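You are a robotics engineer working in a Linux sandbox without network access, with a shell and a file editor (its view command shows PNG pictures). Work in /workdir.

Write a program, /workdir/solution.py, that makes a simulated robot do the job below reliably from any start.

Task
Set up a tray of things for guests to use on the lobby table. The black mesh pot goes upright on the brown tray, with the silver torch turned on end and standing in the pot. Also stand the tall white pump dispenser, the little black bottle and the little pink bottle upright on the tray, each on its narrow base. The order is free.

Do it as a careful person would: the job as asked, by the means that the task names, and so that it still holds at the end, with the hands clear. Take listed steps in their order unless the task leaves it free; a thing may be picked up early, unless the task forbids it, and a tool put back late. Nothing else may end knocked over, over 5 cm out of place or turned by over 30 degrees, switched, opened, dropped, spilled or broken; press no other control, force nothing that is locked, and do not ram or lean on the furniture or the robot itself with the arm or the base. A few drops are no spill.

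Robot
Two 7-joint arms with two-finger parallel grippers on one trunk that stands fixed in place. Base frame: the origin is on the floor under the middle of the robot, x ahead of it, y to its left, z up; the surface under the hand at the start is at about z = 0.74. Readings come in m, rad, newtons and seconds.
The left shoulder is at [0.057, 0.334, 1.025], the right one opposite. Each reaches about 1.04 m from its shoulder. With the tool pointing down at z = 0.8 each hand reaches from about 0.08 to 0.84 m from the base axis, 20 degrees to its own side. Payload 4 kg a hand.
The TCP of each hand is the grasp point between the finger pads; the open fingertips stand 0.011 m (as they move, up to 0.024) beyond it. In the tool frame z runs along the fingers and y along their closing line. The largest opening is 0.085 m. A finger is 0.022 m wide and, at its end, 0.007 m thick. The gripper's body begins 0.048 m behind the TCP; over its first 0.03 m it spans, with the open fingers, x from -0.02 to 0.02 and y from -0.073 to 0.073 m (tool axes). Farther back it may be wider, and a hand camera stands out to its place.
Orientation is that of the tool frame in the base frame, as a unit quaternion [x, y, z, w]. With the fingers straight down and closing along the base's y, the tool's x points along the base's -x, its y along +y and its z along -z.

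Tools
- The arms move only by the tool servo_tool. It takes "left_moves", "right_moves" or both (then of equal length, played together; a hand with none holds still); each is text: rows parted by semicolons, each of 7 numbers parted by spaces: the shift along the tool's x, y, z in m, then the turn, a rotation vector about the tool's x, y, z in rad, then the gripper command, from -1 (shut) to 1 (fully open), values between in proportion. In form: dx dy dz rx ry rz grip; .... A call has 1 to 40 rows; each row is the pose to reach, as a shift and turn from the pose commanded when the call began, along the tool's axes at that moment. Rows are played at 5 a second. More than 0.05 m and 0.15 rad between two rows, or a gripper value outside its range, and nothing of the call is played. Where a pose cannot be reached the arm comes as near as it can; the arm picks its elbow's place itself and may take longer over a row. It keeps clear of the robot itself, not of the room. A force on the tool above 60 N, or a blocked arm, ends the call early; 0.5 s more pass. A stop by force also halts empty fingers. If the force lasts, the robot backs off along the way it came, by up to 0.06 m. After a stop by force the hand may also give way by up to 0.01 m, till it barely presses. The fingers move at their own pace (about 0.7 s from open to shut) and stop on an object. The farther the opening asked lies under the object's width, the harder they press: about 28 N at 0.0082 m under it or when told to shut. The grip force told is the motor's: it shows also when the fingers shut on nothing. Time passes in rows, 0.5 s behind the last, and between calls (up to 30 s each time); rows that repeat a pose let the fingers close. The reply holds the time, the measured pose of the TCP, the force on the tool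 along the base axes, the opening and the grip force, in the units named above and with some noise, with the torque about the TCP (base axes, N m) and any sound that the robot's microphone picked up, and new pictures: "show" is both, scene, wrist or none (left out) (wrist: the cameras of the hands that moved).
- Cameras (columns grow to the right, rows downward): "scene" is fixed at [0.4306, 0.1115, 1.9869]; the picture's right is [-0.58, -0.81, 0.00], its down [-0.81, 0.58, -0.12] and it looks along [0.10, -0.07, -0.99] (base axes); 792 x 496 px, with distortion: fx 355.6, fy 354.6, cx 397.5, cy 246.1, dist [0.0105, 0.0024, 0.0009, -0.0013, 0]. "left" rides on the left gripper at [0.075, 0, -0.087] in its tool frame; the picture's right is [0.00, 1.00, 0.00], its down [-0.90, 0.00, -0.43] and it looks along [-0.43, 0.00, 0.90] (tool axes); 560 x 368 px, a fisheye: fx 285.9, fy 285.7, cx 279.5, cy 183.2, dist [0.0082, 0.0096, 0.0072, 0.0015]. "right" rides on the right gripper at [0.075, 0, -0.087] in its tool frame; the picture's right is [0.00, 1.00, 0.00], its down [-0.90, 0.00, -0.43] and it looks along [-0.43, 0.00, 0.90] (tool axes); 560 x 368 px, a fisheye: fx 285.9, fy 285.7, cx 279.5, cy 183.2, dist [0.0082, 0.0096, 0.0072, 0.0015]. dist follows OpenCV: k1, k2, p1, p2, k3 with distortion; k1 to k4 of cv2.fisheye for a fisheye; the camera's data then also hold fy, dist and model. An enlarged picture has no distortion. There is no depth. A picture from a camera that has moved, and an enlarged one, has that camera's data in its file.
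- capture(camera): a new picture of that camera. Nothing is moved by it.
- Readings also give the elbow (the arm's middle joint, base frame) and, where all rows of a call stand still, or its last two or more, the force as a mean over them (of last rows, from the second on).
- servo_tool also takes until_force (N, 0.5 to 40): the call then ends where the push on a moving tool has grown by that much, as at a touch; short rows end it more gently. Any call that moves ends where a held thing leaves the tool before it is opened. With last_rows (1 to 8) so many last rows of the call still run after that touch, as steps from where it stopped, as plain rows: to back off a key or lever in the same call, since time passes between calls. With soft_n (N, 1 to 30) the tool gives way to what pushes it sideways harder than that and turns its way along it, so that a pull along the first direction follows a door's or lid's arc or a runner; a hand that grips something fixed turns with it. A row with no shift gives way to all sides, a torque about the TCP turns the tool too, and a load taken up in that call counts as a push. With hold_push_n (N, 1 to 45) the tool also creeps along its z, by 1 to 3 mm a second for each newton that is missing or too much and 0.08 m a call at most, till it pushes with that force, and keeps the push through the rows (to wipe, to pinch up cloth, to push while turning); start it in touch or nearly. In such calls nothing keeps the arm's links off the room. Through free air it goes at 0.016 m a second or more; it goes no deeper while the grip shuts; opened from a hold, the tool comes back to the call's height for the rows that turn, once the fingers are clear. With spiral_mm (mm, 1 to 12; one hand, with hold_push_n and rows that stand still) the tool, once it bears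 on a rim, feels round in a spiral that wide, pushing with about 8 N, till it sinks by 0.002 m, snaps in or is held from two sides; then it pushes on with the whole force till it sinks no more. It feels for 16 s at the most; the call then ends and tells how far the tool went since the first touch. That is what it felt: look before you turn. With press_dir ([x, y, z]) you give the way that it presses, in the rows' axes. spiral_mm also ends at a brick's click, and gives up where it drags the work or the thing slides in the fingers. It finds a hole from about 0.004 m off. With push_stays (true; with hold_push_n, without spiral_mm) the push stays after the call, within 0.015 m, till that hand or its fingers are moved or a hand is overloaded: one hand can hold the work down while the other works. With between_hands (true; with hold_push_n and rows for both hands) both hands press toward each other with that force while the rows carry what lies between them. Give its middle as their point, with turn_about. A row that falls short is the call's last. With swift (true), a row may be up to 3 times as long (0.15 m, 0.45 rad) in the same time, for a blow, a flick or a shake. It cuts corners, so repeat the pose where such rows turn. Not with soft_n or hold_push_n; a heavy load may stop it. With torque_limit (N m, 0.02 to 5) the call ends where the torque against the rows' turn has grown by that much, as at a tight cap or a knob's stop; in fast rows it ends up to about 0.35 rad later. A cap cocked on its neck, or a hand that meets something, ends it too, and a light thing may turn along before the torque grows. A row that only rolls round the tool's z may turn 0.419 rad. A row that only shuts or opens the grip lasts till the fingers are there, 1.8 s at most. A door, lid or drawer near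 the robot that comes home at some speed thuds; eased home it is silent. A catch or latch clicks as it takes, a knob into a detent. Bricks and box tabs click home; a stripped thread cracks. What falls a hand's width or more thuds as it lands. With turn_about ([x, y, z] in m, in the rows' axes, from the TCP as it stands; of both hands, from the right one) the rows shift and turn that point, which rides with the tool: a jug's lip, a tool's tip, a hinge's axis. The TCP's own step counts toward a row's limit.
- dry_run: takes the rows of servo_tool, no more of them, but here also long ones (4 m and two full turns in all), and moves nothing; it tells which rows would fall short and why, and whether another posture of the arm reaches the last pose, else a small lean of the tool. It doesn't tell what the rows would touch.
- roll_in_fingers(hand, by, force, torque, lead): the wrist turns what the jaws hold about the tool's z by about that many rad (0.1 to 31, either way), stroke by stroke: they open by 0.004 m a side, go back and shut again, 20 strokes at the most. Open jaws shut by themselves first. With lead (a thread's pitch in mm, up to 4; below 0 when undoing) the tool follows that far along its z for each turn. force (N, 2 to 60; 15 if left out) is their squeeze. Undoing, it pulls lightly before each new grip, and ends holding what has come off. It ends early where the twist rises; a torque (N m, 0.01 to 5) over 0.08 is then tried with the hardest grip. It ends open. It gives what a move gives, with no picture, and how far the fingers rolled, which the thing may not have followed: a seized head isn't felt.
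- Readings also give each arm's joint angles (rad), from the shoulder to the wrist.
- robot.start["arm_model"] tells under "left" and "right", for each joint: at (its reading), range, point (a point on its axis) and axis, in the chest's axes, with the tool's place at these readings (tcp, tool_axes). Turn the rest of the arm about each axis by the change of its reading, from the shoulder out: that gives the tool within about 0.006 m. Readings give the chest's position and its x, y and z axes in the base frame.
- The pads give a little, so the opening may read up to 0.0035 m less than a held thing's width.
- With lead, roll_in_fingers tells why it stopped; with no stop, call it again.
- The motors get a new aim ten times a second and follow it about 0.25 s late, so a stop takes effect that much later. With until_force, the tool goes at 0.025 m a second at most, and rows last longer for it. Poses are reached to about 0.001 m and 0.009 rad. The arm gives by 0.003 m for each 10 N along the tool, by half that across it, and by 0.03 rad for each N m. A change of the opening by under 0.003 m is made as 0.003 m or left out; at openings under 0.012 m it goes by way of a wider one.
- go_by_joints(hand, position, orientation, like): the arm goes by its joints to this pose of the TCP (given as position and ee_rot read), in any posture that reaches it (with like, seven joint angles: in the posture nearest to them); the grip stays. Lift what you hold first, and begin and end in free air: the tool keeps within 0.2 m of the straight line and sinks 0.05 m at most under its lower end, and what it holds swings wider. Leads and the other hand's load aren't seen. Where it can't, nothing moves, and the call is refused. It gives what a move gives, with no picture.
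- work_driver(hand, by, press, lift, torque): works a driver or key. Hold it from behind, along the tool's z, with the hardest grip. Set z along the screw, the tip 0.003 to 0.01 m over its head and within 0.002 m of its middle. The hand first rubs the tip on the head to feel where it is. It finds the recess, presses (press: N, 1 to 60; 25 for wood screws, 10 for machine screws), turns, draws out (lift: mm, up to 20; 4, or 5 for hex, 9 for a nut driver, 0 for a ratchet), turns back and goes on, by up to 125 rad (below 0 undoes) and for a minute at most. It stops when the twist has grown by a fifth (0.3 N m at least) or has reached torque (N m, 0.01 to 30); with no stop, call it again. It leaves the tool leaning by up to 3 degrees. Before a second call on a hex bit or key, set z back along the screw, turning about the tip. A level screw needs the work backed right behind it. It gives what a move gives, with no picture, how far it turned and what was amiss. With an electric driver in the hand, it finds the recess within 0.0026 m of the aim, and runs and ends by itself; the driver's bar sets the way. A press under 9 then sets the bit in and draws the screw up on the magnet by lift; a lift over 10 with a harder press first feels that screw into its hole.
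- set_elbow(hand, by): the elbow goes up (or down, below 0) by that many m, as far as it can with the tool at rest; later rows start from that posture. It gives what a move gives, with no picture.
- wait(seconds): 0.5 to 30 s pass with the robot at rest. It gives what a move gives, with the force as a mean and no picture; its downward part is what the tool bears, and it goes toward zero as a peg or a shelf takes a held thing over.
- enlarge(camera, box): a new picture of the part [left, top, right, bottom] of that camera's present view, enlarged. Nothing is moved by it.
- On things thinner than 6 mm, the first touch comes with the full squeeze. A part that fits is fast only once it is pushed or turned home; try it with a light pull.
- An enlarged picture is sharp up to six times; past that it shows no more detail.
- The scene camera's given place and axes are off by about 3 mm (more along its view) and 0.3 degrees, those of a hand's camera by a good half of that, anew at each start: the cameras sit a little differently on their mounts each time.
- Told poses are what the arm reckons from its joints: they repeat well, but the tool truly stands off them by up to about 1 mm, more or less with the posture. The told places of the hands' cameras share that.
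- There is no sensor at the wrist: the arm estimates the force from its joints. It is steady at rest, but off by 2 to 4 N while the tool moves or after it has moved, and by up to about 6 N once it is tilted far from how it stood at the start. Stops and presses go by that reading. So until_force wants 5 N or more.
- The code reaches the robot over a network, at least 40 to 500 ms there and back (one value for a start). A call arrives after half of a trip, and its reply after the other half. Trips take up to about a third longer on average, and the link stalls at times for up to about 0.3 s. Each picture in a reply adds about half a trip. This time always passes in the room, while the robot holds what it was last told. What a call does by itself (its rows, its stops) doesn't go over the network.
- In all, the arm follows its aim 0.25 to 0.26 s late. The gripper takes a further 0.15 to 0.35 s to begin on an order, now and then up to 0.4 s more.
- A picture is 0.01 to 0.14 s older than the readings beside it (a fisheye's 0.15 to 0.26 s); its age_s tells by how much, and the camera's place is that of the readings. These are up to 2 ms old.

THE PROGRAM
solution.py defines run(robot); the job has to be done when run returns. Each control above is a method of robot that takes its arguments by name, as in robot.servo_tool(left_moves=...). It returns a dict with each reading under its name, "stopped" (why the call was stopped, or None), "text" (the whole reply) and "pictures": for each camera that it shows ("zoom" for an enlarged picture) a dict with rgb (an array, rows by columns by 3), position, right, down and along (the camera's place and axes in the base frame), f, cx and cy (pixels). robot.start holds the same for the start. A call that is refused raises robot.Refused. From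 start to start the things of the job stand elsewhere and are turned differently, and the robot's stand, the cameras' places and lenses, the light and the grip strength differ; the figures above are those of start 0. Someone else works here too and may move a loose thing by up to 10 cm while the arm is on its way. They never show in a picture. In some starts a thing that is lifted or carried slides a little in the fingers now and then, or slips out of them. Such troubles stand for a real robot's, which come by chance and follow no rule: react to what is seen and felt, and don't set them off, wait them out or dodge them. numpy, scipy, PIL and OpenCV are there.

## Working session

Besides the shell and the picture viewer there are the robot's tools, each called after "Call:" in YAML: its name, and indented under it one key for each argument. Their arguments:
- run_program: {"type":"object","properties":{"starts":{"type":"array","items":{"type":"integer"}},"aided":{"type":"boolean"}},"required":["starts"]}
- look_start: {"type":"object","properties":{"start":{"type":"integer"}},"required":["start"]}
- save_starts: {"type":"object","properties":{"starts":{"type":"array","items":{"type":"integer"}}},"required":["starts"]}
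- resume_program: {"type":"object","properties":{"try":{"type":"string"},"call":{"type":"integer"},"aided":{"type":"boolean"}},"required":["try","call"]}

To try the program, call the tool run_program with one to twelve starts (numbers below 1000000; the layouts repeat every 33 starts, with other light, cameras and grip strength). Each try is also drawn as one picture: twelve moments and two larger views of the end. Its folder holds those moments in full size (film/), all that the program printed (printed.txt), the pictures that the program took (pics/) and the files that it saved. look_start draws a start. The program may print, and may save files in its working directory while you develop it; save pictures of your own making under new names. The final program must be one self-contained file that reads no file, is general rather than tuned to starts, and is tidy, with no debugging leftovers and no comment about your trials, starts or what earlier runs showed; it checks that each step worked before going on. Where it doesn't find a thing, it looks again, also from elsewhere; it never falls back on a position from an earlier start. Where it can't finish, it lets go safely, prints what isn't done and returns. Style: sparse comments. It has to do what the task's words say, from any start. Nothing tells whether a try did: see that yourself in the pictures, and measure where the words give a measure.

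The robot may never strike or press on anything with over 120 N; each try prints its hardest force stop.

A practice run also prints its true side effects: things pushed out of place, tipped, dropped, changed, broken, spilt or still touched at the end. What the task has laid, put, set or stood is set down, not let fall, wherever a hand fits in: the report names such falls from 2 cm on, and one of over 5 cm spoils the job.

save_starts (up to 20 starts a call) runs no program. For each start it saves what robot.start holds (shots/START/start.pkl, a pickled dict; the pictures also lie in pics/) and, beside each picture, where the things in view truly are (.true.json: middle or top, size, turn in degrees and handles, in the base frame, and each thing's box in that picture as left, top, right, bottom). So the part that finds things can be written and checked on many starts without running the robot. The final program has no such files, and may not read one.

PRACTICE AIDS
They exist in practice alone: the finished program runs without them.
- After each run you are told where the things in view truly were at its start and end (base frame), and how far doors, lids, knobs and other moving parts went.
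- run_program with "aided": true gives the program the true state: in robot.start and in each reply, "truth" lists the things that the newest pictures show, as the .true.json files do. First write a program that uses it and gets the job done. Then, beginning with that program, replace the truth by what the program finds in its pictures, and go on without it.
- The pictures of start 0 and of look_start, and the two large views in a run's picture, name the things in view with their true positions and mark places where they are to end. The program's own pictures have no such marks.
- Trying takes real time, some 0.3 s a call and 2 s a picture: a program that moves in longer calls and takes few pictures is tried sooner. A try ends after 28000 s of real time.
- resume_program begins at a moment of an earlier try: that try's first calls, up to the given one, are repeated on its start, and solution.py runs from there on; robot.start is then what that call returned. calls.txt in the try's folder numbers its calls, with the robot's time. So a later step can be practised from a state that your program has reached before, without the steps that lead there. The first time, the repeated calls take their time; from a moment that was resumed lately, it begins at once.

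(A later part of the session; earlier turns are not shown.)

View /workdir/dev/m027_right.png

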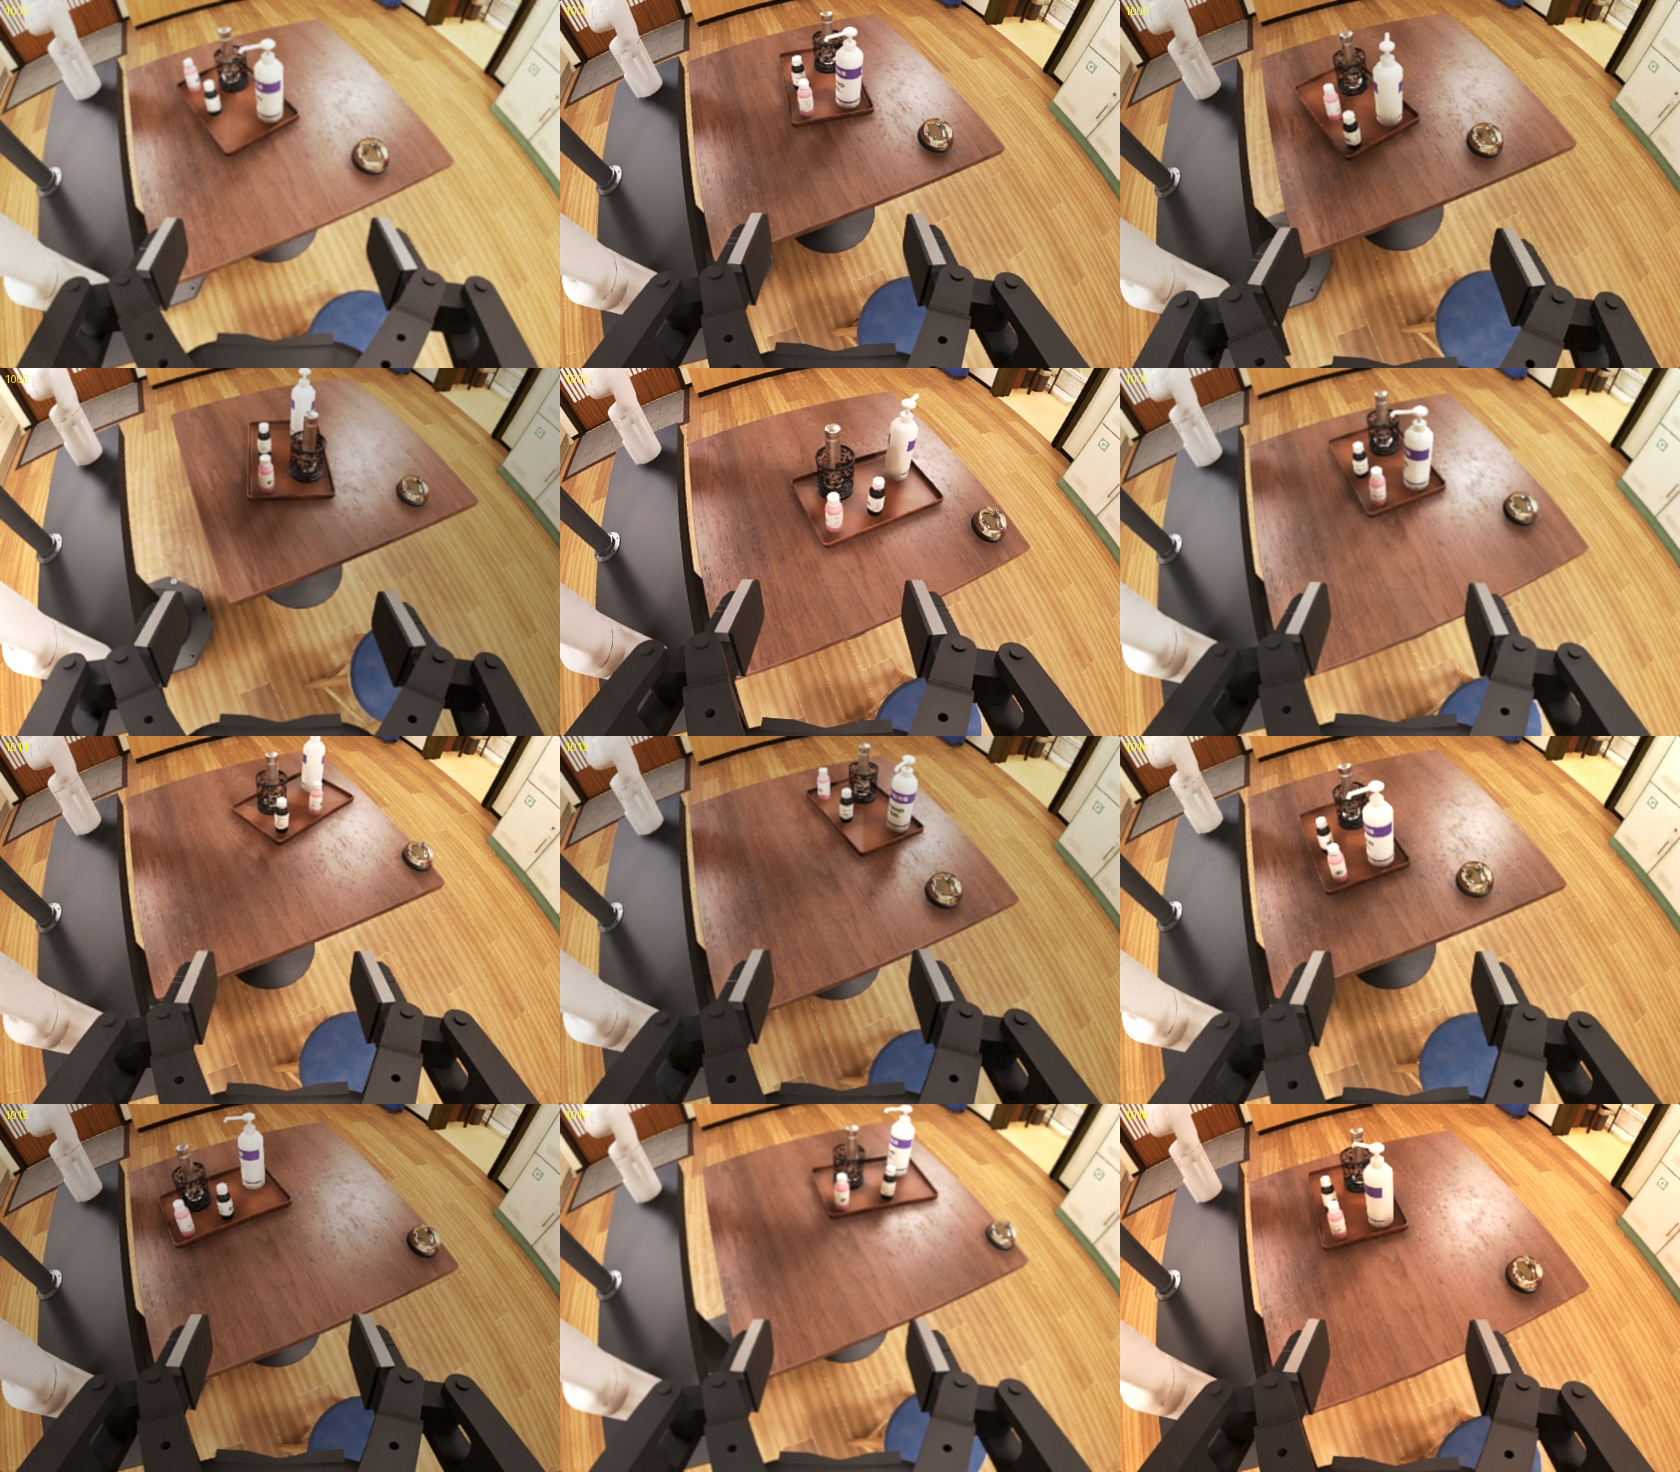

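Call:
run_program:
  starts: [1020,1021,1023,1024,1026,1027,1029,1030,1032,1033]
  aided: false

```text
start 1020: the program ran to its end; ended at 319 s after 199 calls; force stops 0; side effects: none; picture: runs/028_start1020/film.png
truly, at the start (base frame, m): pen pot middle [0.502, 0.231, 0.789], turned -107.0 degrees; guest room tray middle [0.57, 0.02, 0.75], turned -179.0 degrees; torch middle [0.33, 0.215, 0.762], turned -3.0 degrees; hand gel pump bottle middle [0.787, 0.032, 0.825], turned -133.0 degrees; shoe spray bottle middle [0.47, -0.319, 0.787], turned 14.0 degrees; lotion bottle middle [0.306, -0.028, 0.787], turned -176.0 degrees; hand gel pump middle [0.78, 0.038, 0.934], slid to -0.0 (shut 0.0, open 0.014); desk bell middle [0.741, -0.26, 0.771], turned -90.0 degrees
truly, at the end (base frame, m): pen pot middle [0.513, 0.053, 0.793], turned -138.0 degrees; guest room tray middle [0.57, 0.02, 0.75], turned -179.0 degrees; torch middle [0.512, 0.052, 0.83], turned 117.0 degrees; dryer stand middle [4.962, 1.356, 0.631], turned -90.0 degrees; hand gel pump bottle middle [0.662, 0.041, 0.829], turned -122.0 degrees; shoe spray bottle middle [0.556, -0.039, 0.791], turned 14.0 degrees; lotion bottle middle [0.458, -0.04, 0.791], turned -175.0 degrees
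truly, parts that move: hand gel pump slides from 0 (shut) to 14 (open) mm: -0 at the start, -0 to -0 on the way, -0 at the end
The tray is set.

start 1021: the program ran to its end; ended at 445 s after 223 calls; force stops 0; side effects: none; picture: runs/028_start1021/film.png
truly, at the start (base frame, m): pen pot middle [0.483, 0.232, 0.789], turned -35.0 degrees; guest room tray middle [0.434, -0.05, 0.75], turned -90.0 degrees; torch middle [0.247, -0.036, 0.762], turned 77.0 degrees; hand gel pump bottle middle [0.727, -0.177, 0.825], turned -24.0 degrees; shoe spray bottle middle [0.444, -0.366, 0.787], turned -28.0 degrees; lotion bottle middle [0.375, -0.291, 0.787], turned -165.0 degrees; hand gel pump middle [0.723, -0.185, 0.934], slid to -0.0 (shut 0.0, open 0.014); desk bell middle [0.664, -0.31, 0.771], turned -90.0 degrees
truly, at the end (base frame, m): pen pot middle [0.469, 0.005, 0.793], turned -74.0 degrees; guest room tray middle [0.434, -0.05, 0.75], turned -90.0 degrees; torch middle [0.465, 0.002, 0.83], turned -98.0 degrees; dryer stand middle [4.962, 1.306, 0.631], turned -90.0 degrees; hand gel pump bottle middle [0.478, -0.146, 0.829], turned 60.0 degrees; shoe spray bottle middle [0.374, -0.064, 0.791], turned 56.0 degrees; lotion bottle middle [0.373, 0.057, 0.791], turned -128.0 degrees; hand gel pump middle [0.486, -0.151, 0.938], slid to -0.0 (shut 0.0, open 0.014)
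truly, parts that move: hand gel pump slides from 0 (shut) to 14 (open) mm: -0 at the start, -0 to -0 on the way, -0 at the end
Setback with the torch: it is no longer where it was.
The tray is set.

start 1023: the program ran to its end; ended at 375 s after 229 calls; force stops 0; side effects: none; picture: runs/028_start1023/film.png
truly, at the start (base frame, m): pen pot middle [0.79, 0.251, 0.789], turned 112.0 degrees; guest room tray middle [0.696, -0.031, 0.75], turned -172.0 degrees; torch middle [0.461, 0.205, 0.762], turned 107.0 degrees; hand gel pump bottle middle [0.921, -0.097, 0.825], turned 148.0 degrees; shoe spray bottle middle [0.67, -0.298, 0.787], turned -76.0 degrees; lotion bottle middle [0.332, -0.346, 0.787], turned 160.0 degrees
truly, at the end (base frame, m): pen pot middle [0.638, -0.004, 0.793], turned 80.0 degrees; guest room tray middle [0.696, -0.031, 0.75], turned -172.0 degrees; torch middle [0.634, -0.006, 0.83], turned 56.0 degrees; dryer stand middle [5.012, 1.306, 0.631], turned -90.0 degrees; hand gel pump bottle middle [0.788, 0.007, 0.829], turned 171.0 degrees; shoe spray bottle middle [0.598, -0.101, 0.791], turned -52.0 degrees; lotion bottle middle [0.694, -0.092, 0.791], turned 112.0 degrees
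truly, parts that move: hand gel pump slides from 0 (shut) to 14 (open) mm: -0 at the start, -0 to -0 on the way, -0 at the end
Setback with the mesh pot: it is no longer where it was.
The tray is set.

start 1024: the program ran to its end; ended at 400 s after 212 calls; force stops 0; side effects: none; picture: runs/028_start1024/film.png
truly, at the start (base frame, m): pen pot middle [0.563, 0.237, 0.789], turned -111.0 degrees; guest room tray middle [0.574, 0.002, 0.75], turned 86.0 degrees; torch middle [0.328, 0.075, 0.762], turned 116.0 degrees; hand gel pump bottle middle [0.838, 0.182, 0.825], turned 0.0 degrees; shoe spray bottle middle [0.397, -0.196, 0.787], turned 43.0 degrees; lotion bottle middle [0.295, -0.193, 0.787], turned 178.0 degrees
truly, at the end (base frame, m): pen pot middle [0.608, 0.059, 0.793], turned -132.0 degrees; guest room tray middle [0.574, 0.002, 0.75], turned 86.0 degrees; torch middle [0.606, 0.053, 0.83], turned 62.0 degrees; dryer stand middle [5.012, 1.406, 0.631], turned -90.0 degrees; hand gel pump bottle middle [0.61, -0.093, 0.829], turned -24.0 degrees; shoe spray bottle middle [0.513, -0.009, 0.791], turned 31.0 degrees; lotion bottle middle [0.518, 0.109, 0.791], turned -135.0 degrees
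truly, parts that move: hand gel pump slides from 0 (shut) to 14 (open) mm: -0 at the start, -0 to -0 on the way, -0 at the end
The tray is set.

start 1026: the program ran to its end; ended at 478 s after 250 calls; force stops 0; side effects: none; picture: runs/028_start1026/film.png
truly, at the start (base frame, m): pen pot middle [0.5, 0.293, 0.789], turned 158.0 degrees; guest room tray middle [0.552, 0.044, 0.75], turned -179.0 degrees; torch middle [0.296, -0.002, 0.762], turned 49.0 degrees; hand gel pump bottle middle [0.809, 0.211, 0.825], turned 14.0 degrees; shoe spray bottle middle [0.49, -0.189, 0.787], turned 103.0 degrees; lotion bottle middle [0.329, -0.136, 0.787], turned 60.0 degrees; hand gel pump middle [0.811, 0.202, 0.934], slid to -0.0 (shut 0.0, open 0.014)
truly, at the end (base frame, m): pen pot middle [0.493, 0.075, 0.793], turned 131.0 degrees; guest room tray middle [0.552, 0.044, 0.75], turned -179.0 degrees; torch middle [0.491, 0.075, 0.83], turned -99.0 degrees; dryer stand middle [4.962, 1.356, 0.631], turned -90.0 degrees; hand gel pump bottle middle [0.646, 0.067, 0.829], turned -70.0 degrees; shoe spray bottle middle [0.541, -0.016, 0.791], turned 128.0 degrees; lotion bottle middle [0.445, -0.018, 0.791], turned 82.0 degrees
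truly, parts that move: hand gel pump slides from 0 (shut) to 14 (open) mm: -0 at the start, -0 to -0 on the way, -0 at the end
Setback with the mesh pot: it slid in the fingers.
Setback with the black bottle: it slid in the fingers.
The tray is set.

start 1027: the program ran to its end; ended at 405 s after 232 calls; force stops 0; side effects: none; picture: runs/028_start1027/film.png
truly, at the start (base frame, m): pen pot middle [0.728, 0.295, 0.789], turned -80.0 degrees; guest room tray middle [0.535, 0.058, 0.75], turned 64.0 degrees; torch middle [0.386, 0.338, 0.762], turned 99.0 degrees; hand gel pump bottle middle [0.795, 0.044, 0.825], turned 64.0 degrees; shoe spray bottle middle [0.242, -0.137, 0.787], turned 71.0 degrees; lotion bottle middle [0.414, -0.253, 0.787], turned -170.0 degrees; hand gel pump middle [0.803, 0.04, 0.934], slid to -0.0 (shut 0.0, open 0.014)
truly, at the end (base frame, m): pen pot middle [0.541, -0.011, 0.793], turned -112.0 degrees; guest room tray middle [0.535, 0.058, 0.75], turned 64.0 degrees; torch middle [0.545, -0.006, 0.83], turned -87.0 degrees; dryer stand middle [4.962, 1.406, 0.631], turned -90.0 degrees; hand gel pump bottle middle [0.62, 0.128, 0.829], turned -7.0 degrees; shoe spray bottle middle [0.492, 0.092, 0.791], turned 119.0 degrees; lotion bottle middle [0.437, -0.011, 0.791], turned -133.0 degrees
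truly, parts that move: hand gel pump slides from 0 (shut) to 14 (open) mm: -0 at the start, -0 to -0 on the way, -0 at the end
Setback with the mesh pot: it is not between the fingers.
The tray is set.

start 1029: the program ran to its end; ended at 322 s after 208 calls; force stops 0; side effects: none; picture: runs/028_start1029/film.png
truly, at the start (base frame, m): pen pot middle [0.66, 0.154, 0.789], turned -173.0 degrees; guest room tray middle [0.469, 0.038, 0.75], turned 86.0 degrees; torch middle [0.277, 0.071, 0.762], turned 89.0 degrees; hand gel pump bottle middle [0.627, -0.124, 0.825], turned -2.0 degrees; shoe spray bottle middle [0.426, -0.219, 0.787], turned -28.0 degrees; lotion bottle middle [0.216, -0.243, 0.787], turned -50.0 degrees; hand gel pump middle [0.627, -0.133, 0.934], slid to -0.0 (shut 0.0, open 0.014)
truly, at the end (base frame, m): pen pot middle [0.503, 0.093, 0.793], turned 170.0 degrees; guest room tray middle [0.469, 0.038, 0.75], turned 86.0 degrees; torch middle [0.501, 0.098, 0.83], turned -98.0 degrees; dryer stand middle [4.962, 1.406, 0.631], turned -90.0 degrees; hand gel pump bottle middle [0.504, -0.059, 0.829], turned 82.0 degrees; shoe spray bottle middle [0.406, 0.031, 0.791], turned -5.0 degrees; lotion bottle middle [0.413, 0.15, 0.791], turned -2.0 degrees
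truly, parts that move: hand gel pump slides from 0 (shut) to 14 (open) mm: -0 at the start, -0 to -0 on the way, -0 at the end
The tray is set.

start 1030: the program ran to its end; ended at 446 s after 230 calls; force stops 0; side effects: none; picture: runs/028_start1030/film.png
truly, at the start (base frame, m): pen pot middle [0.287, 0.192, 0.789], turned 76.0 degrees; guest room tray middle [0.466, 0.05, 0.75], turned -90.0 degrees; torch middle [0.246, -0.009, 0.762], turned 89.0 degrees; hand gel pump bottle middle [0.763, 0.154, 0.825], turned 129.0 degrees; shoe spray bottle middle [0.57, -0.276, 0.787], turned -164.0 degrees; lotion bottle middle [0.269, -0.152, 0.787], turned 105.0 degrees; hand gel pump middle [0.77, 0.16, 0.934], slid to -0.0 (shut 0.0, open 0.014); desk bell middle [0.696, -0.21, 0.771], turned -90.0 degrees
truly, at the end (base frame, m): pen pot middle [0.496, 0.11, 0.793], turned 58.0 degrees; guest room tray middle [0.466, 0.05, 0.75], turned -90.0 degrees; torch middle [0.492, 0.114, 0.83], turned -99.0 degrees; dryer stand middle [4.962, 1.406, 0.631], turned -90.0 degrees; hand gel pump bottle middle [0.508, -0.048, 0.829], turned -172.0 degrees; shoe spray bottle middle [0.405, -0.061, 0.791], turned -127.0 degrees; lotion bottle middle [0.407, 0.038, 0.791], turned 141.0 degrees
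truly, parts that move: hand gel pump slides from 0 (shut) to 14 (open) mm: -0 at the start, -0 to -0 on the way, -0 at the end
Setback with the torch: it is not between the fingers.
The tray is set.

start 1032: the program ran to its end; ended at 337 s after 206 calls; force stops 0; side effects: none; picture: runs/028_start1032/film.png
truly, at the start (base frame, m): pen pot middle [0.669, 0.332, 0.789], turned -147.0 degrees; guest room tray middle [0.488, 0.162, 0.75], turned -94.0 degrees; torch middle [0.254, 0.229, 0.762], turned 50.0 degrees; hand gel pump bottle middle [0.837, -0.058, 0.825], turned 106.0 degrees; shoe spray bottle middle [0.494, -0.047, 0.787], turned 94.0 degrees; lotion bottle middle [0.316, -0.031, 0.787], turned -11.0 degrees; hand gel pump middle [0.846, -0.056, 0.934], slid to -0.0 (shut 0.0, open 0.014)
truly, at the end (base frame, m): pen pot middle [0.525, 0.217, 0.793], turned -175.0 degrees; guest room tray middle [0.488, 0.162, 0.75], turned -94.0 degrees; torch middle [0.528, 0.216, 0.83], turned 117.0 degrees; dryer stand middle [4.962, 1.406, 0.631], turned -90.0 degrees; hand gel pump bottle middle [0.528, 0.063, 0.829], turned -159.0 degrees; shoe spray bottle middle [0.423, 0.059, 0.791], turned 106.0 degrees; lotion bottle middle [0.428, 0.155, 0.791], turned 25.0 degrees
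truly, parts that move: hand gel pump slides from 0 (shut) to 14 (open) mm: -0 at the start, -0 to -0 on the way, -0 at the end
The tray is set.

start 1033: the program ran to its end; ended at 345 s after 200 calls; force stops 0; side effects: none; picture: runs/028_start1033/film.png
truly, at the start (base frame, m): pen pot middle [0.687, 0.277, 0.789], turned -22.0 degrees; guest room tray middle [0.6, 0.034, 0.75], turned -90.0 degrees; torch middle [0.367, 0.153, 0.762], turned -32.0 degrees; hand gel pump bottle middle [0.778, 0.131, 0.825], turned 52.0 degrees; shoe spray bottle middle [0.469, -0.126, 0.787], turned -92.0 degrees; lotion bottle middle [0.399, 0.059, 0.787], turned -6.0 degrees; hand gel pump middle [0.785, 0.125, 0.934], slid to -0.0 (shut 0.0, open 0.014)
truly, at the end (base frame, m): pen pot middle [0.633, 0.087, 0.793], turned -52.0 degrees; guest room tray middle [0.6, 0.034, 0.75], turned -90.0 degrees; torch middle [0.627, 0.084, 0.83], turned 33.0 degrees; dryer stand middle [5.012, 1.356, 0.631], turned -90.0 degrees; hand gel pump bottle middle [0.644, -0.062, 0.829], turned 63.0 degrees; shoe spray bottle middle [0.543, 0.02, 0.791], turned -92.0 degrees; lotion bottle middle [0.543, 0.14, 0.791], turned 17.0 degrees
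truly, parts that move: hand gel pump slides from 0 (shut) to 14 (open) mm: -0 at the start, -0 to -0 on the way, -0 at the end
The tray is set.
```

```bash
cd /workdir && ls runs | head -8 && head -c 1500 runs/027_start1008/calls.txt && echo && grep -n "not between\|no longer where\|slipped out\|slid in" solution.py
```

```text
003_start3
004_start3
005_start3
006_start3
007_start3
008_start100
008_start101
008_start103
1 1.3 s servo_tool
2 5.2 s go_by_joints
3 9.3 s go_by_joints
4 9.6 s enlarge
5 9.9 s capture
6 10.2 s capture
7 40.3 s go_by_joints
8 42.6 s servo_tool
9 43.0 s enlarge
10 43.4 s capture
11 43.7 s capture
12 49.7 s servo_tool
13 49.9 s enlarge
14 50.2 s capture
15 50.5 s capture
16 52.3 s servo_tool
17 55.3 s servo_tool
18 55.5 s capture
19 57.4 s servo_tool
20 59.1 s servo_tool
21 61.7 s servo_tool
22 71.6 s go_by_joints
23 71.8 s enlarge
24 72.1 s capture
25 72.4 s capture
26 87.1 s go_by_joints
27 88.9 s servo_tool
28 89.1 s enlarge
29 89.4 s capture
30 89.7 s capture
31 92.6 s servo_tool
32 92.8 s enlarge
33 93.1 s capture
34 93.5 s capture
35 95.2 s servo_tool
36 98.2 s servo_tool
37 98.4 s capture
38 101.3 s servo_tool
39 101.6 s capture
40 104.4 s servo_tool
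41 104.6 s capture
42 106.6 s servo_tool
43 106.8 s capture
44 109.1 s servo_tool
45 109.3 s capture
46 110.7 s servo_tool
47 110.9 s capture
48 112.6 s servo_tool
49 112.8 s capture
50 114.2 s servo_tool
51 114.4 s capture
52 115.8 s servo_tool
53 116.1 s capture
54 117.5 s servo_tool
55 117.7 s capture
56 119.0 s servo_tool
57 119.2 s capture
58 119.5 s enlarge
59 119.8 s capture
60 120.2 s capture
61 125.3 s servo_tool
62 127.6 s servo_tool
63 129.7 s servo_tool
64 132.2 s servo_tool
65 143.1 s go_by_joints
66 143.3 s enlarge
67 143.7 s capture
68 144.0 s capture
69 154.3 s go_by_joints
70 156.7 s servo_tool
71 156.9 s enlarge
72 157.2 s capture
73 157.5 s capture
74 161.2 s servo_tool
75 161.4 s enlarge
76 161.
1175:            raise Setback('it is no longer where it was')
1201:                    raise Setback('it is not between the fingers')
1234:                    raise Setback('it slipped out of the grip')
1237:                    raise Setback('it slid in the fingers')
1269:            raise Setback('it slipped out of the grip')
```

```bash
cd /workdir && python3 -c "
from PIL import Image, ImageDraw
import glob
runs=sorted(glob.glob('runs/028_start*'))
W,H=560,368
M=Image.new('RGB',(W*3,H*4))
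for i,r in enumerate(runs):
    f=sorted(glob.glob(r+'/pics/*_right.png'))[-1]
    im=Image.open(f).convert('RGB')
    ImageDraw.Draw(im).text((5,5),r[-4:],fill=(255,255,0))
    M.paste(im,((i%3)*W,(i//3)*H))
M.save('dev/m028_right.png')
"; sed -n 1075,1355p solution.py; ls runs | wc -l; ls runs | cut -d_ -f1 | uniq -c; ls
```

```text
                self.note(here.thing)
        return lost

    def find(self, views, name, others):
        sightings = search(views, name, self.tray, others, lying=name == 'torch')
        if name != 'bell' and best_of(sightings).score < SHAPES[name].bar + 0.12:
            sightings += search(views, name, self.tray, others, lying=name != 'torch')
            if name == 'torch' and 'pot' in self.things and self.things['pot'].upright:
                sightings.append(judge(views, Thing(name, self.things['pot'].base, UP), self.tray, others, 0.03))
        return best_of(sightings)

    def note(self, thing):
        """Takes a new sighting, unless it only blurs a better one."""
        known = self.things.get(thing.name)
        if known is None or thing.distance(known) > 0.008 + 1.5 * thing.doubt:
            self.things[thing.name] = thing
        elif thing.doubt < 1.3 * known.doubt:
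            self.things[thing.name] = Thing(thing.name, thing.base, thing.axis, min(thing.doubt, known.doubt))

    def survey(self):
        """Looks with both arms out of the way and, while anything is missing, from over the table too."""
        for arm in self.arms:
            arm.park()
        views = self.views()
        lost = self.update(views, clear=True)
        for (x, tilt), arm in product([(0.58, 0.6), (0.4, 0.1)], self.arms):
            if lost <= self.sought:
                break
            if arm.go(np.array([x, arm.sign * 0.17, 1.13]), leaning(heading(0.0), tilt)):
                views.append(self.view(arm.side))
                lost = self.update(views, clear=True)
            arm.park()
        self.things, self.sought = {t.name: t for t in self.others() if t.name not in lost}, lost
        if 'pump' in self.things and self.things['pump'].upright:
            self.things['pump'].spout = find_spout(views, self.things['pump'])

    def in_place(self, name):
        thing = self.things.get(name)
        if thing is None or thing.lying:
            return False
        if name == 'torch':
            return self.in_place('pot') and norm((thing.base - self.things['pot'].base)[:2]) < POT_WALL
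        return self.tray.inset(thing.base) > thing.radius + 0.004

    def waiting(self):
        return [name for name in ORDER if not self.in_place(name)]

    def spots(self, thing, staging):
        """Where the thing may be stood, with the cost of each spot."""
        if staging:
            return table_spots(thing, self.tray, self.others(thing.name))
        if thing.name != 'torch':
            return tray_spots(thing.name, self.tray, self.others(thing.name), self.waiting())
        if not self.in_place('pot'):
            raise Setback('the pot is not on the tray')
        return self.things['pot'].base[None] + UP * POT_FLOOR, np.zeros(1)


# ---------------------------------------------------------------- the job

ORDER = ['pot', 'torch', 'pump', 'black', 'pink']
TRIES_EACH = 10


class Setback(Exception):
    """A step did not work; the job goes on after a new look."""


class Transfer:
    """Takes one thing and stands it in its place or, if staging, on the table for a better grip."""

    def __init__(self, scene, name, grasp, staging):
        self.scene, self.name, self.grasp, self.staging = scene, name, grasp, staging
        self.arm, self.thing = grasp.arm, scene.things[name]
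        self.held = self.thing.to_tool(grasp.p, grasp.R)
        self.trail = []

    def planner(self, bold):
        return Planner(self.arm, self.scene.tray, self.scene.others(self.name), bold)

    def load(self):
        return self.held.from_tool(*self.arm.aim)

    def run(self):
        self.take()
        del self.scene.things[self.name]
        self.trail = [self.arm.aim]
        try:
            self.set_down(self.carry())
        except Exception:
            self.put_back()
            raise
        finally:
            self.let_go()

    def aim_anew(self):
        """Looks again, and fits the grasp to where the thing is now seen."""
        lost = self.scene.update(self.scene.views())
        seen = self.scene.things[self.name]
        if self.name in lost or seen.distance(self.thing) > 0.03:
            raise Setback('it is no longer where it was')
        R = align(self.thing.axis, seen.axis) @ self.grasp.R
        p = seen.base - R @ self.held.base
        if self.planner(True).rate_ends(seen, p[None], R[None], jaw_opening(seen, self.grasp.bold))[0][0] > 50:
            raise Setback('the way to it is not free')
        return p, R

    def take(self):
        arm, p, R = self.arm, self.grasp.p, self.grasp.R
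        reach, posture = standoff(self.thing), self.grasp.posture[None]
        high = raised(arm.chain, p - R[:, 2] * reach, R)
        for at in (p - R[:, 2] * reach, high):
            posture = arm.chain.solve(posture, at[None], R[None], 8)[0]
        if not arm.go(high, R, posture[0]):
            raise Setback('the arm cannot get over it')
        arm.set_opening(jaw_opening(self.thing, self.grasp.bold))
        p, R = self.aim_anew()
        if not arm.follow([(p - R[:, 2] * reach, R)]):
            raise Setback('the arm was held up')
        p, R = self.aim_anew()
        try:
            arm.follow([(p - R[:, 2] * reach, R)])
            for left in (0.04, 0):
                if not arm.follow([(p - R[:, 2] * left, R)], 0.01, until_force=12):
                    raise Setback('the hand met something')
                if not self.still_there(self.held.from_tool(p, R)):
                    raise Setback('it is not between the fingers')
            arm.set_opening(0)
            if not self.gripped():
                raise Setback('the fingers did not close on it')
        except Setback:
            self.let_go()
            raise

    def still_there(self, thing):
        """Whether the hand's camera, from close by, shows the thing where it is expected."""
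        view = self.scene.view(self.arm.side)
        here, nearby = (view.fit_resting(thing, self.scene.tray, span).score for span in (0.004, 0.014))
        bar = {'pot': 0.4, 'pump': 0.23}.get(thing.name, 0.3 if thing.lying else 0.17)
        return here > max(bar, nearby - 0.18)

    def gripped(self):
        return self.arm.opening > 0.0025 and abs(self.arm.opening - self.held.shape.width) < 0.005

    def carry(self):
        """Brings the thing over its spot; gives the tool's height for standing it there."""
        view = self.scene.view(self.arm.side)
        region = view.region(self.load())
        for attempt in range(3):
            spots = self.scene.spots(self.load(), self.staging)
            path = (self.planner(False).plan_carry(self.held, *spots)
                    or self.planner(True).plan_carry(self.held, *spots)
                    or attempt == 0 and [self.arm.aim, *self.grasp.way[1:]])
            if not path:
                break
            for pose in self.legs(path):
                arrived = self.arm.follow([pose], 0.03)
                self.trail.append(self.arm.aim)
                if not self.gripped():
                    raise Setback('it slipped out of the grip')
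                before, view = view, self.scene.view(self.arm.side)
                if not view.same_as(before, region):
                    raise Setback('it slid in the fingers')
                if not arrived:
                    raise Setback('the arm was held up')
            self.scene.update(self.scene.views(), self.load())
            if self.spot_is_good(*path[-1], slack=0.004 * (1 + attempt)):
                return path[-1][0][2]
        raise Setback('there is no way to its place')

    def legs(self, path):
        """Stops along the path, close together near the tray's rim, which a thing that has slid would catch."""
        yield path[1]
        for (p0, R0), (p1, R1) in zip(path[1:3], path[2:4]):
            vector, done = turn_of(R0.T @ R1), 0
            travel = norm(p1 + R1 @ self.held.base - p0 - R0 @ self.held.base) + 1e-6
            while done < 1:
                load = self.load()
                free = max(abs(self.scene.tray.inset(load.base)) - load.radius + 0.012, 3 * (load.lowest - CARRY))
                parts = max(travel / np.clip(free, 0.03, 0.12), norm(vector) / 0.45)
                done = 1 if (1 - done) * parts < 1.1 else done + 1 / parts
                yield p0 + (p1 - p0) * done, R0 @ turn(vector * done)

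    def spot_is_good(self, p, R, slack):
        scene, placed = self.scene, self.held.from_tool(p, R)
        others, inset = scene.others(), scene.tray.inset(placed.base)
        if self.name == 'torch' and not self.staging:
            return norm((scene.spots(placed, False)[0][0] - placed.base)[:2]) < slack
        return ((-inset if self.staging else inset) > placed.radius + 0.016
                and room(placed.base[None], others)[0] > placed.radius + 0.006)

    def set_down(self, height):
        touched = self.arm.touch_down(height)
        if not self.gripped():
            raise Setback('it slipped out of the grip')
        if not touched or self.name == 'torch' and self.arm.p[2] > height + 0.04:
            for other in self.scene.others():
                other.doubt = 0.01
            raise Setback('it did not come down where it should')
        self.scene.things[self.name] = rest(self.name, self.load().middle, UP, self.scene.tray)

    def put_back(self):
        """Sets down what is still in the fingers, at the last place on its way that is level and free."""
        arm, way = self.arm, []
        if arm.opening < 0.0025:
            return
        for pose in [arm.aim] + self.trail[:0:-1]:
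            if not way or norm(pose[0] - way[-1][0]) > 0.003:
                way.append(pose)
            load = self.held.from_tool(*pose)
            if (self.thing.upright and load.lowest < CARRY + 0.01
                    and abs(self.scene.tray.inset(load.base)) > load.radius + 0.02):
                break
        if len(way) > 1:
            arm.follow([(p + UP * 0.03, R) for p, R in way], 0.025)
        load = self.load()
        arm.touch_down(arm.aim[0][2] - load.lowest + self.scene.tray.floor(load.middle))

    def slid(self):
        """How much higher the hand stands than it should for setting the thing down."""
        return max(0, self.load().lowest - TABLE - TRAY_FLOOR)

    def unhook(self):
        """A pump that has slid down may hang on the hand by its spout, so the hand sinks away as it opens."""
        arm, (p, R) = self.arm, self.arm.aim
        for width, sink, back in ((arm.opening + 0.008, 0.009, 0), (self.thing.shape.width + 0.012, 0.024, 0.006),
                                  (FULL_OPENING, self.slid(), 0.04)):
            arm.set_opening(width)
            arm.follow([(p - UP * sink - unit(R[:, 2] * (1 - UP)) * back, R)], 0.006, until_force=10)

    def let_go(self):
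        """Opens the fingers and draws the hand off: straight back, or flatter where the thing has slid down."""
        arm, opening = self.arm, jaw_opening(self.thing, self.grasp.bold)
        if self.name == 'pump' and self.trail and arm.opening > 0.0025 and self.slid() > 0.025:
            self.unhook()
        arm.set_opening(opening)
        p, R = arm.aim
        back = -R[:, 2] * standoff(self.thing)
        back[2] = max(0, back[2] - self.slid())
        ends = [p + unit(unit(back) + UP * lift) * norm(back) for lift in (0, 0.5, 1.5)]
        gaps = [self.planner(True).tool_gap(np.linspace(p, end, 5)[1:], R[None], hand_balls(opening)).min()
                for end in ends]
        arm.follow([(ends[np.argmax(np.minimum(gaps, 0.002))], R)], 0.025)
        arm.rise()


def plan_transfer(scene, names, failed):
    """The first transfer that can be made: directly if possible, else with tighter gaps, else by way of the table."""
    def cost(grasp):
        return grasp.cost + 0.5 * sum(norm(grasp.p - g.p) < 0.015 and norm(grasp.R - g.R).max() < 0.3 for g in failed)

    for staging, name, bold in product((False, True), names, (False, True)):
        thing = scene.things.get(name)
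        if thing is None or name == 'torch' and not scene.in_place('pot'):
            continue
        spots = scene.spots(thing, staging)
        grasps = [grasp for arm in scene.arms
                  for grasp in Planner(arm, scene.tray, scene.others(name), bold).plan_grasps(thing, *spots)]
        if grasps:
            return Transfer(scene, name, min(grasps, key=cost), staging)
    return None


def run(robot):
    scene = Scene(robot, [Arm(robot, side) for side in ('left', 'right')])
    tries, failed = dict.fromkeys(ORDER, 0), []
    scene.survey()
    while scene.tray and scene.waiting():
        names = sorted((name for name in scene.waiting() if tries[name] < TRIES_EACH), key=lambda n: tries[n] // 6)
        transfer = plan_transfer(scene, names, failed)
        if transfer is None:
            break
        tries[transfer.name] += 1
        try:
            transfer.run()
        except (Setback, robot.Refused) as trouble:
            print(f'Setback with {SHAPES[transfer.name].title}: {trouble}.')
            failed.append(transfer.grasp)
        scene.survey()
    undone = [SHAPES[name].title for name in (scene.waiting() if scene.tray else ORDER)]
    print(f'Not in place: {", ".join(undone)}.' if undone else 'The tray is set.')
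130
      1 003
      1 004
      1 005
      1 006
      1 007
      6 008
     12 009
     12 010
      2 011
      4 013
      8 014
      4 015
     12 016
     12 017
      1 018
      1 019
      1 020
      1 021
      1 022
      1 023
      1 024
     12 025
     12 026
     12 027
     10 028
dev
pics
runs
shots
solution.py
start0
v
```

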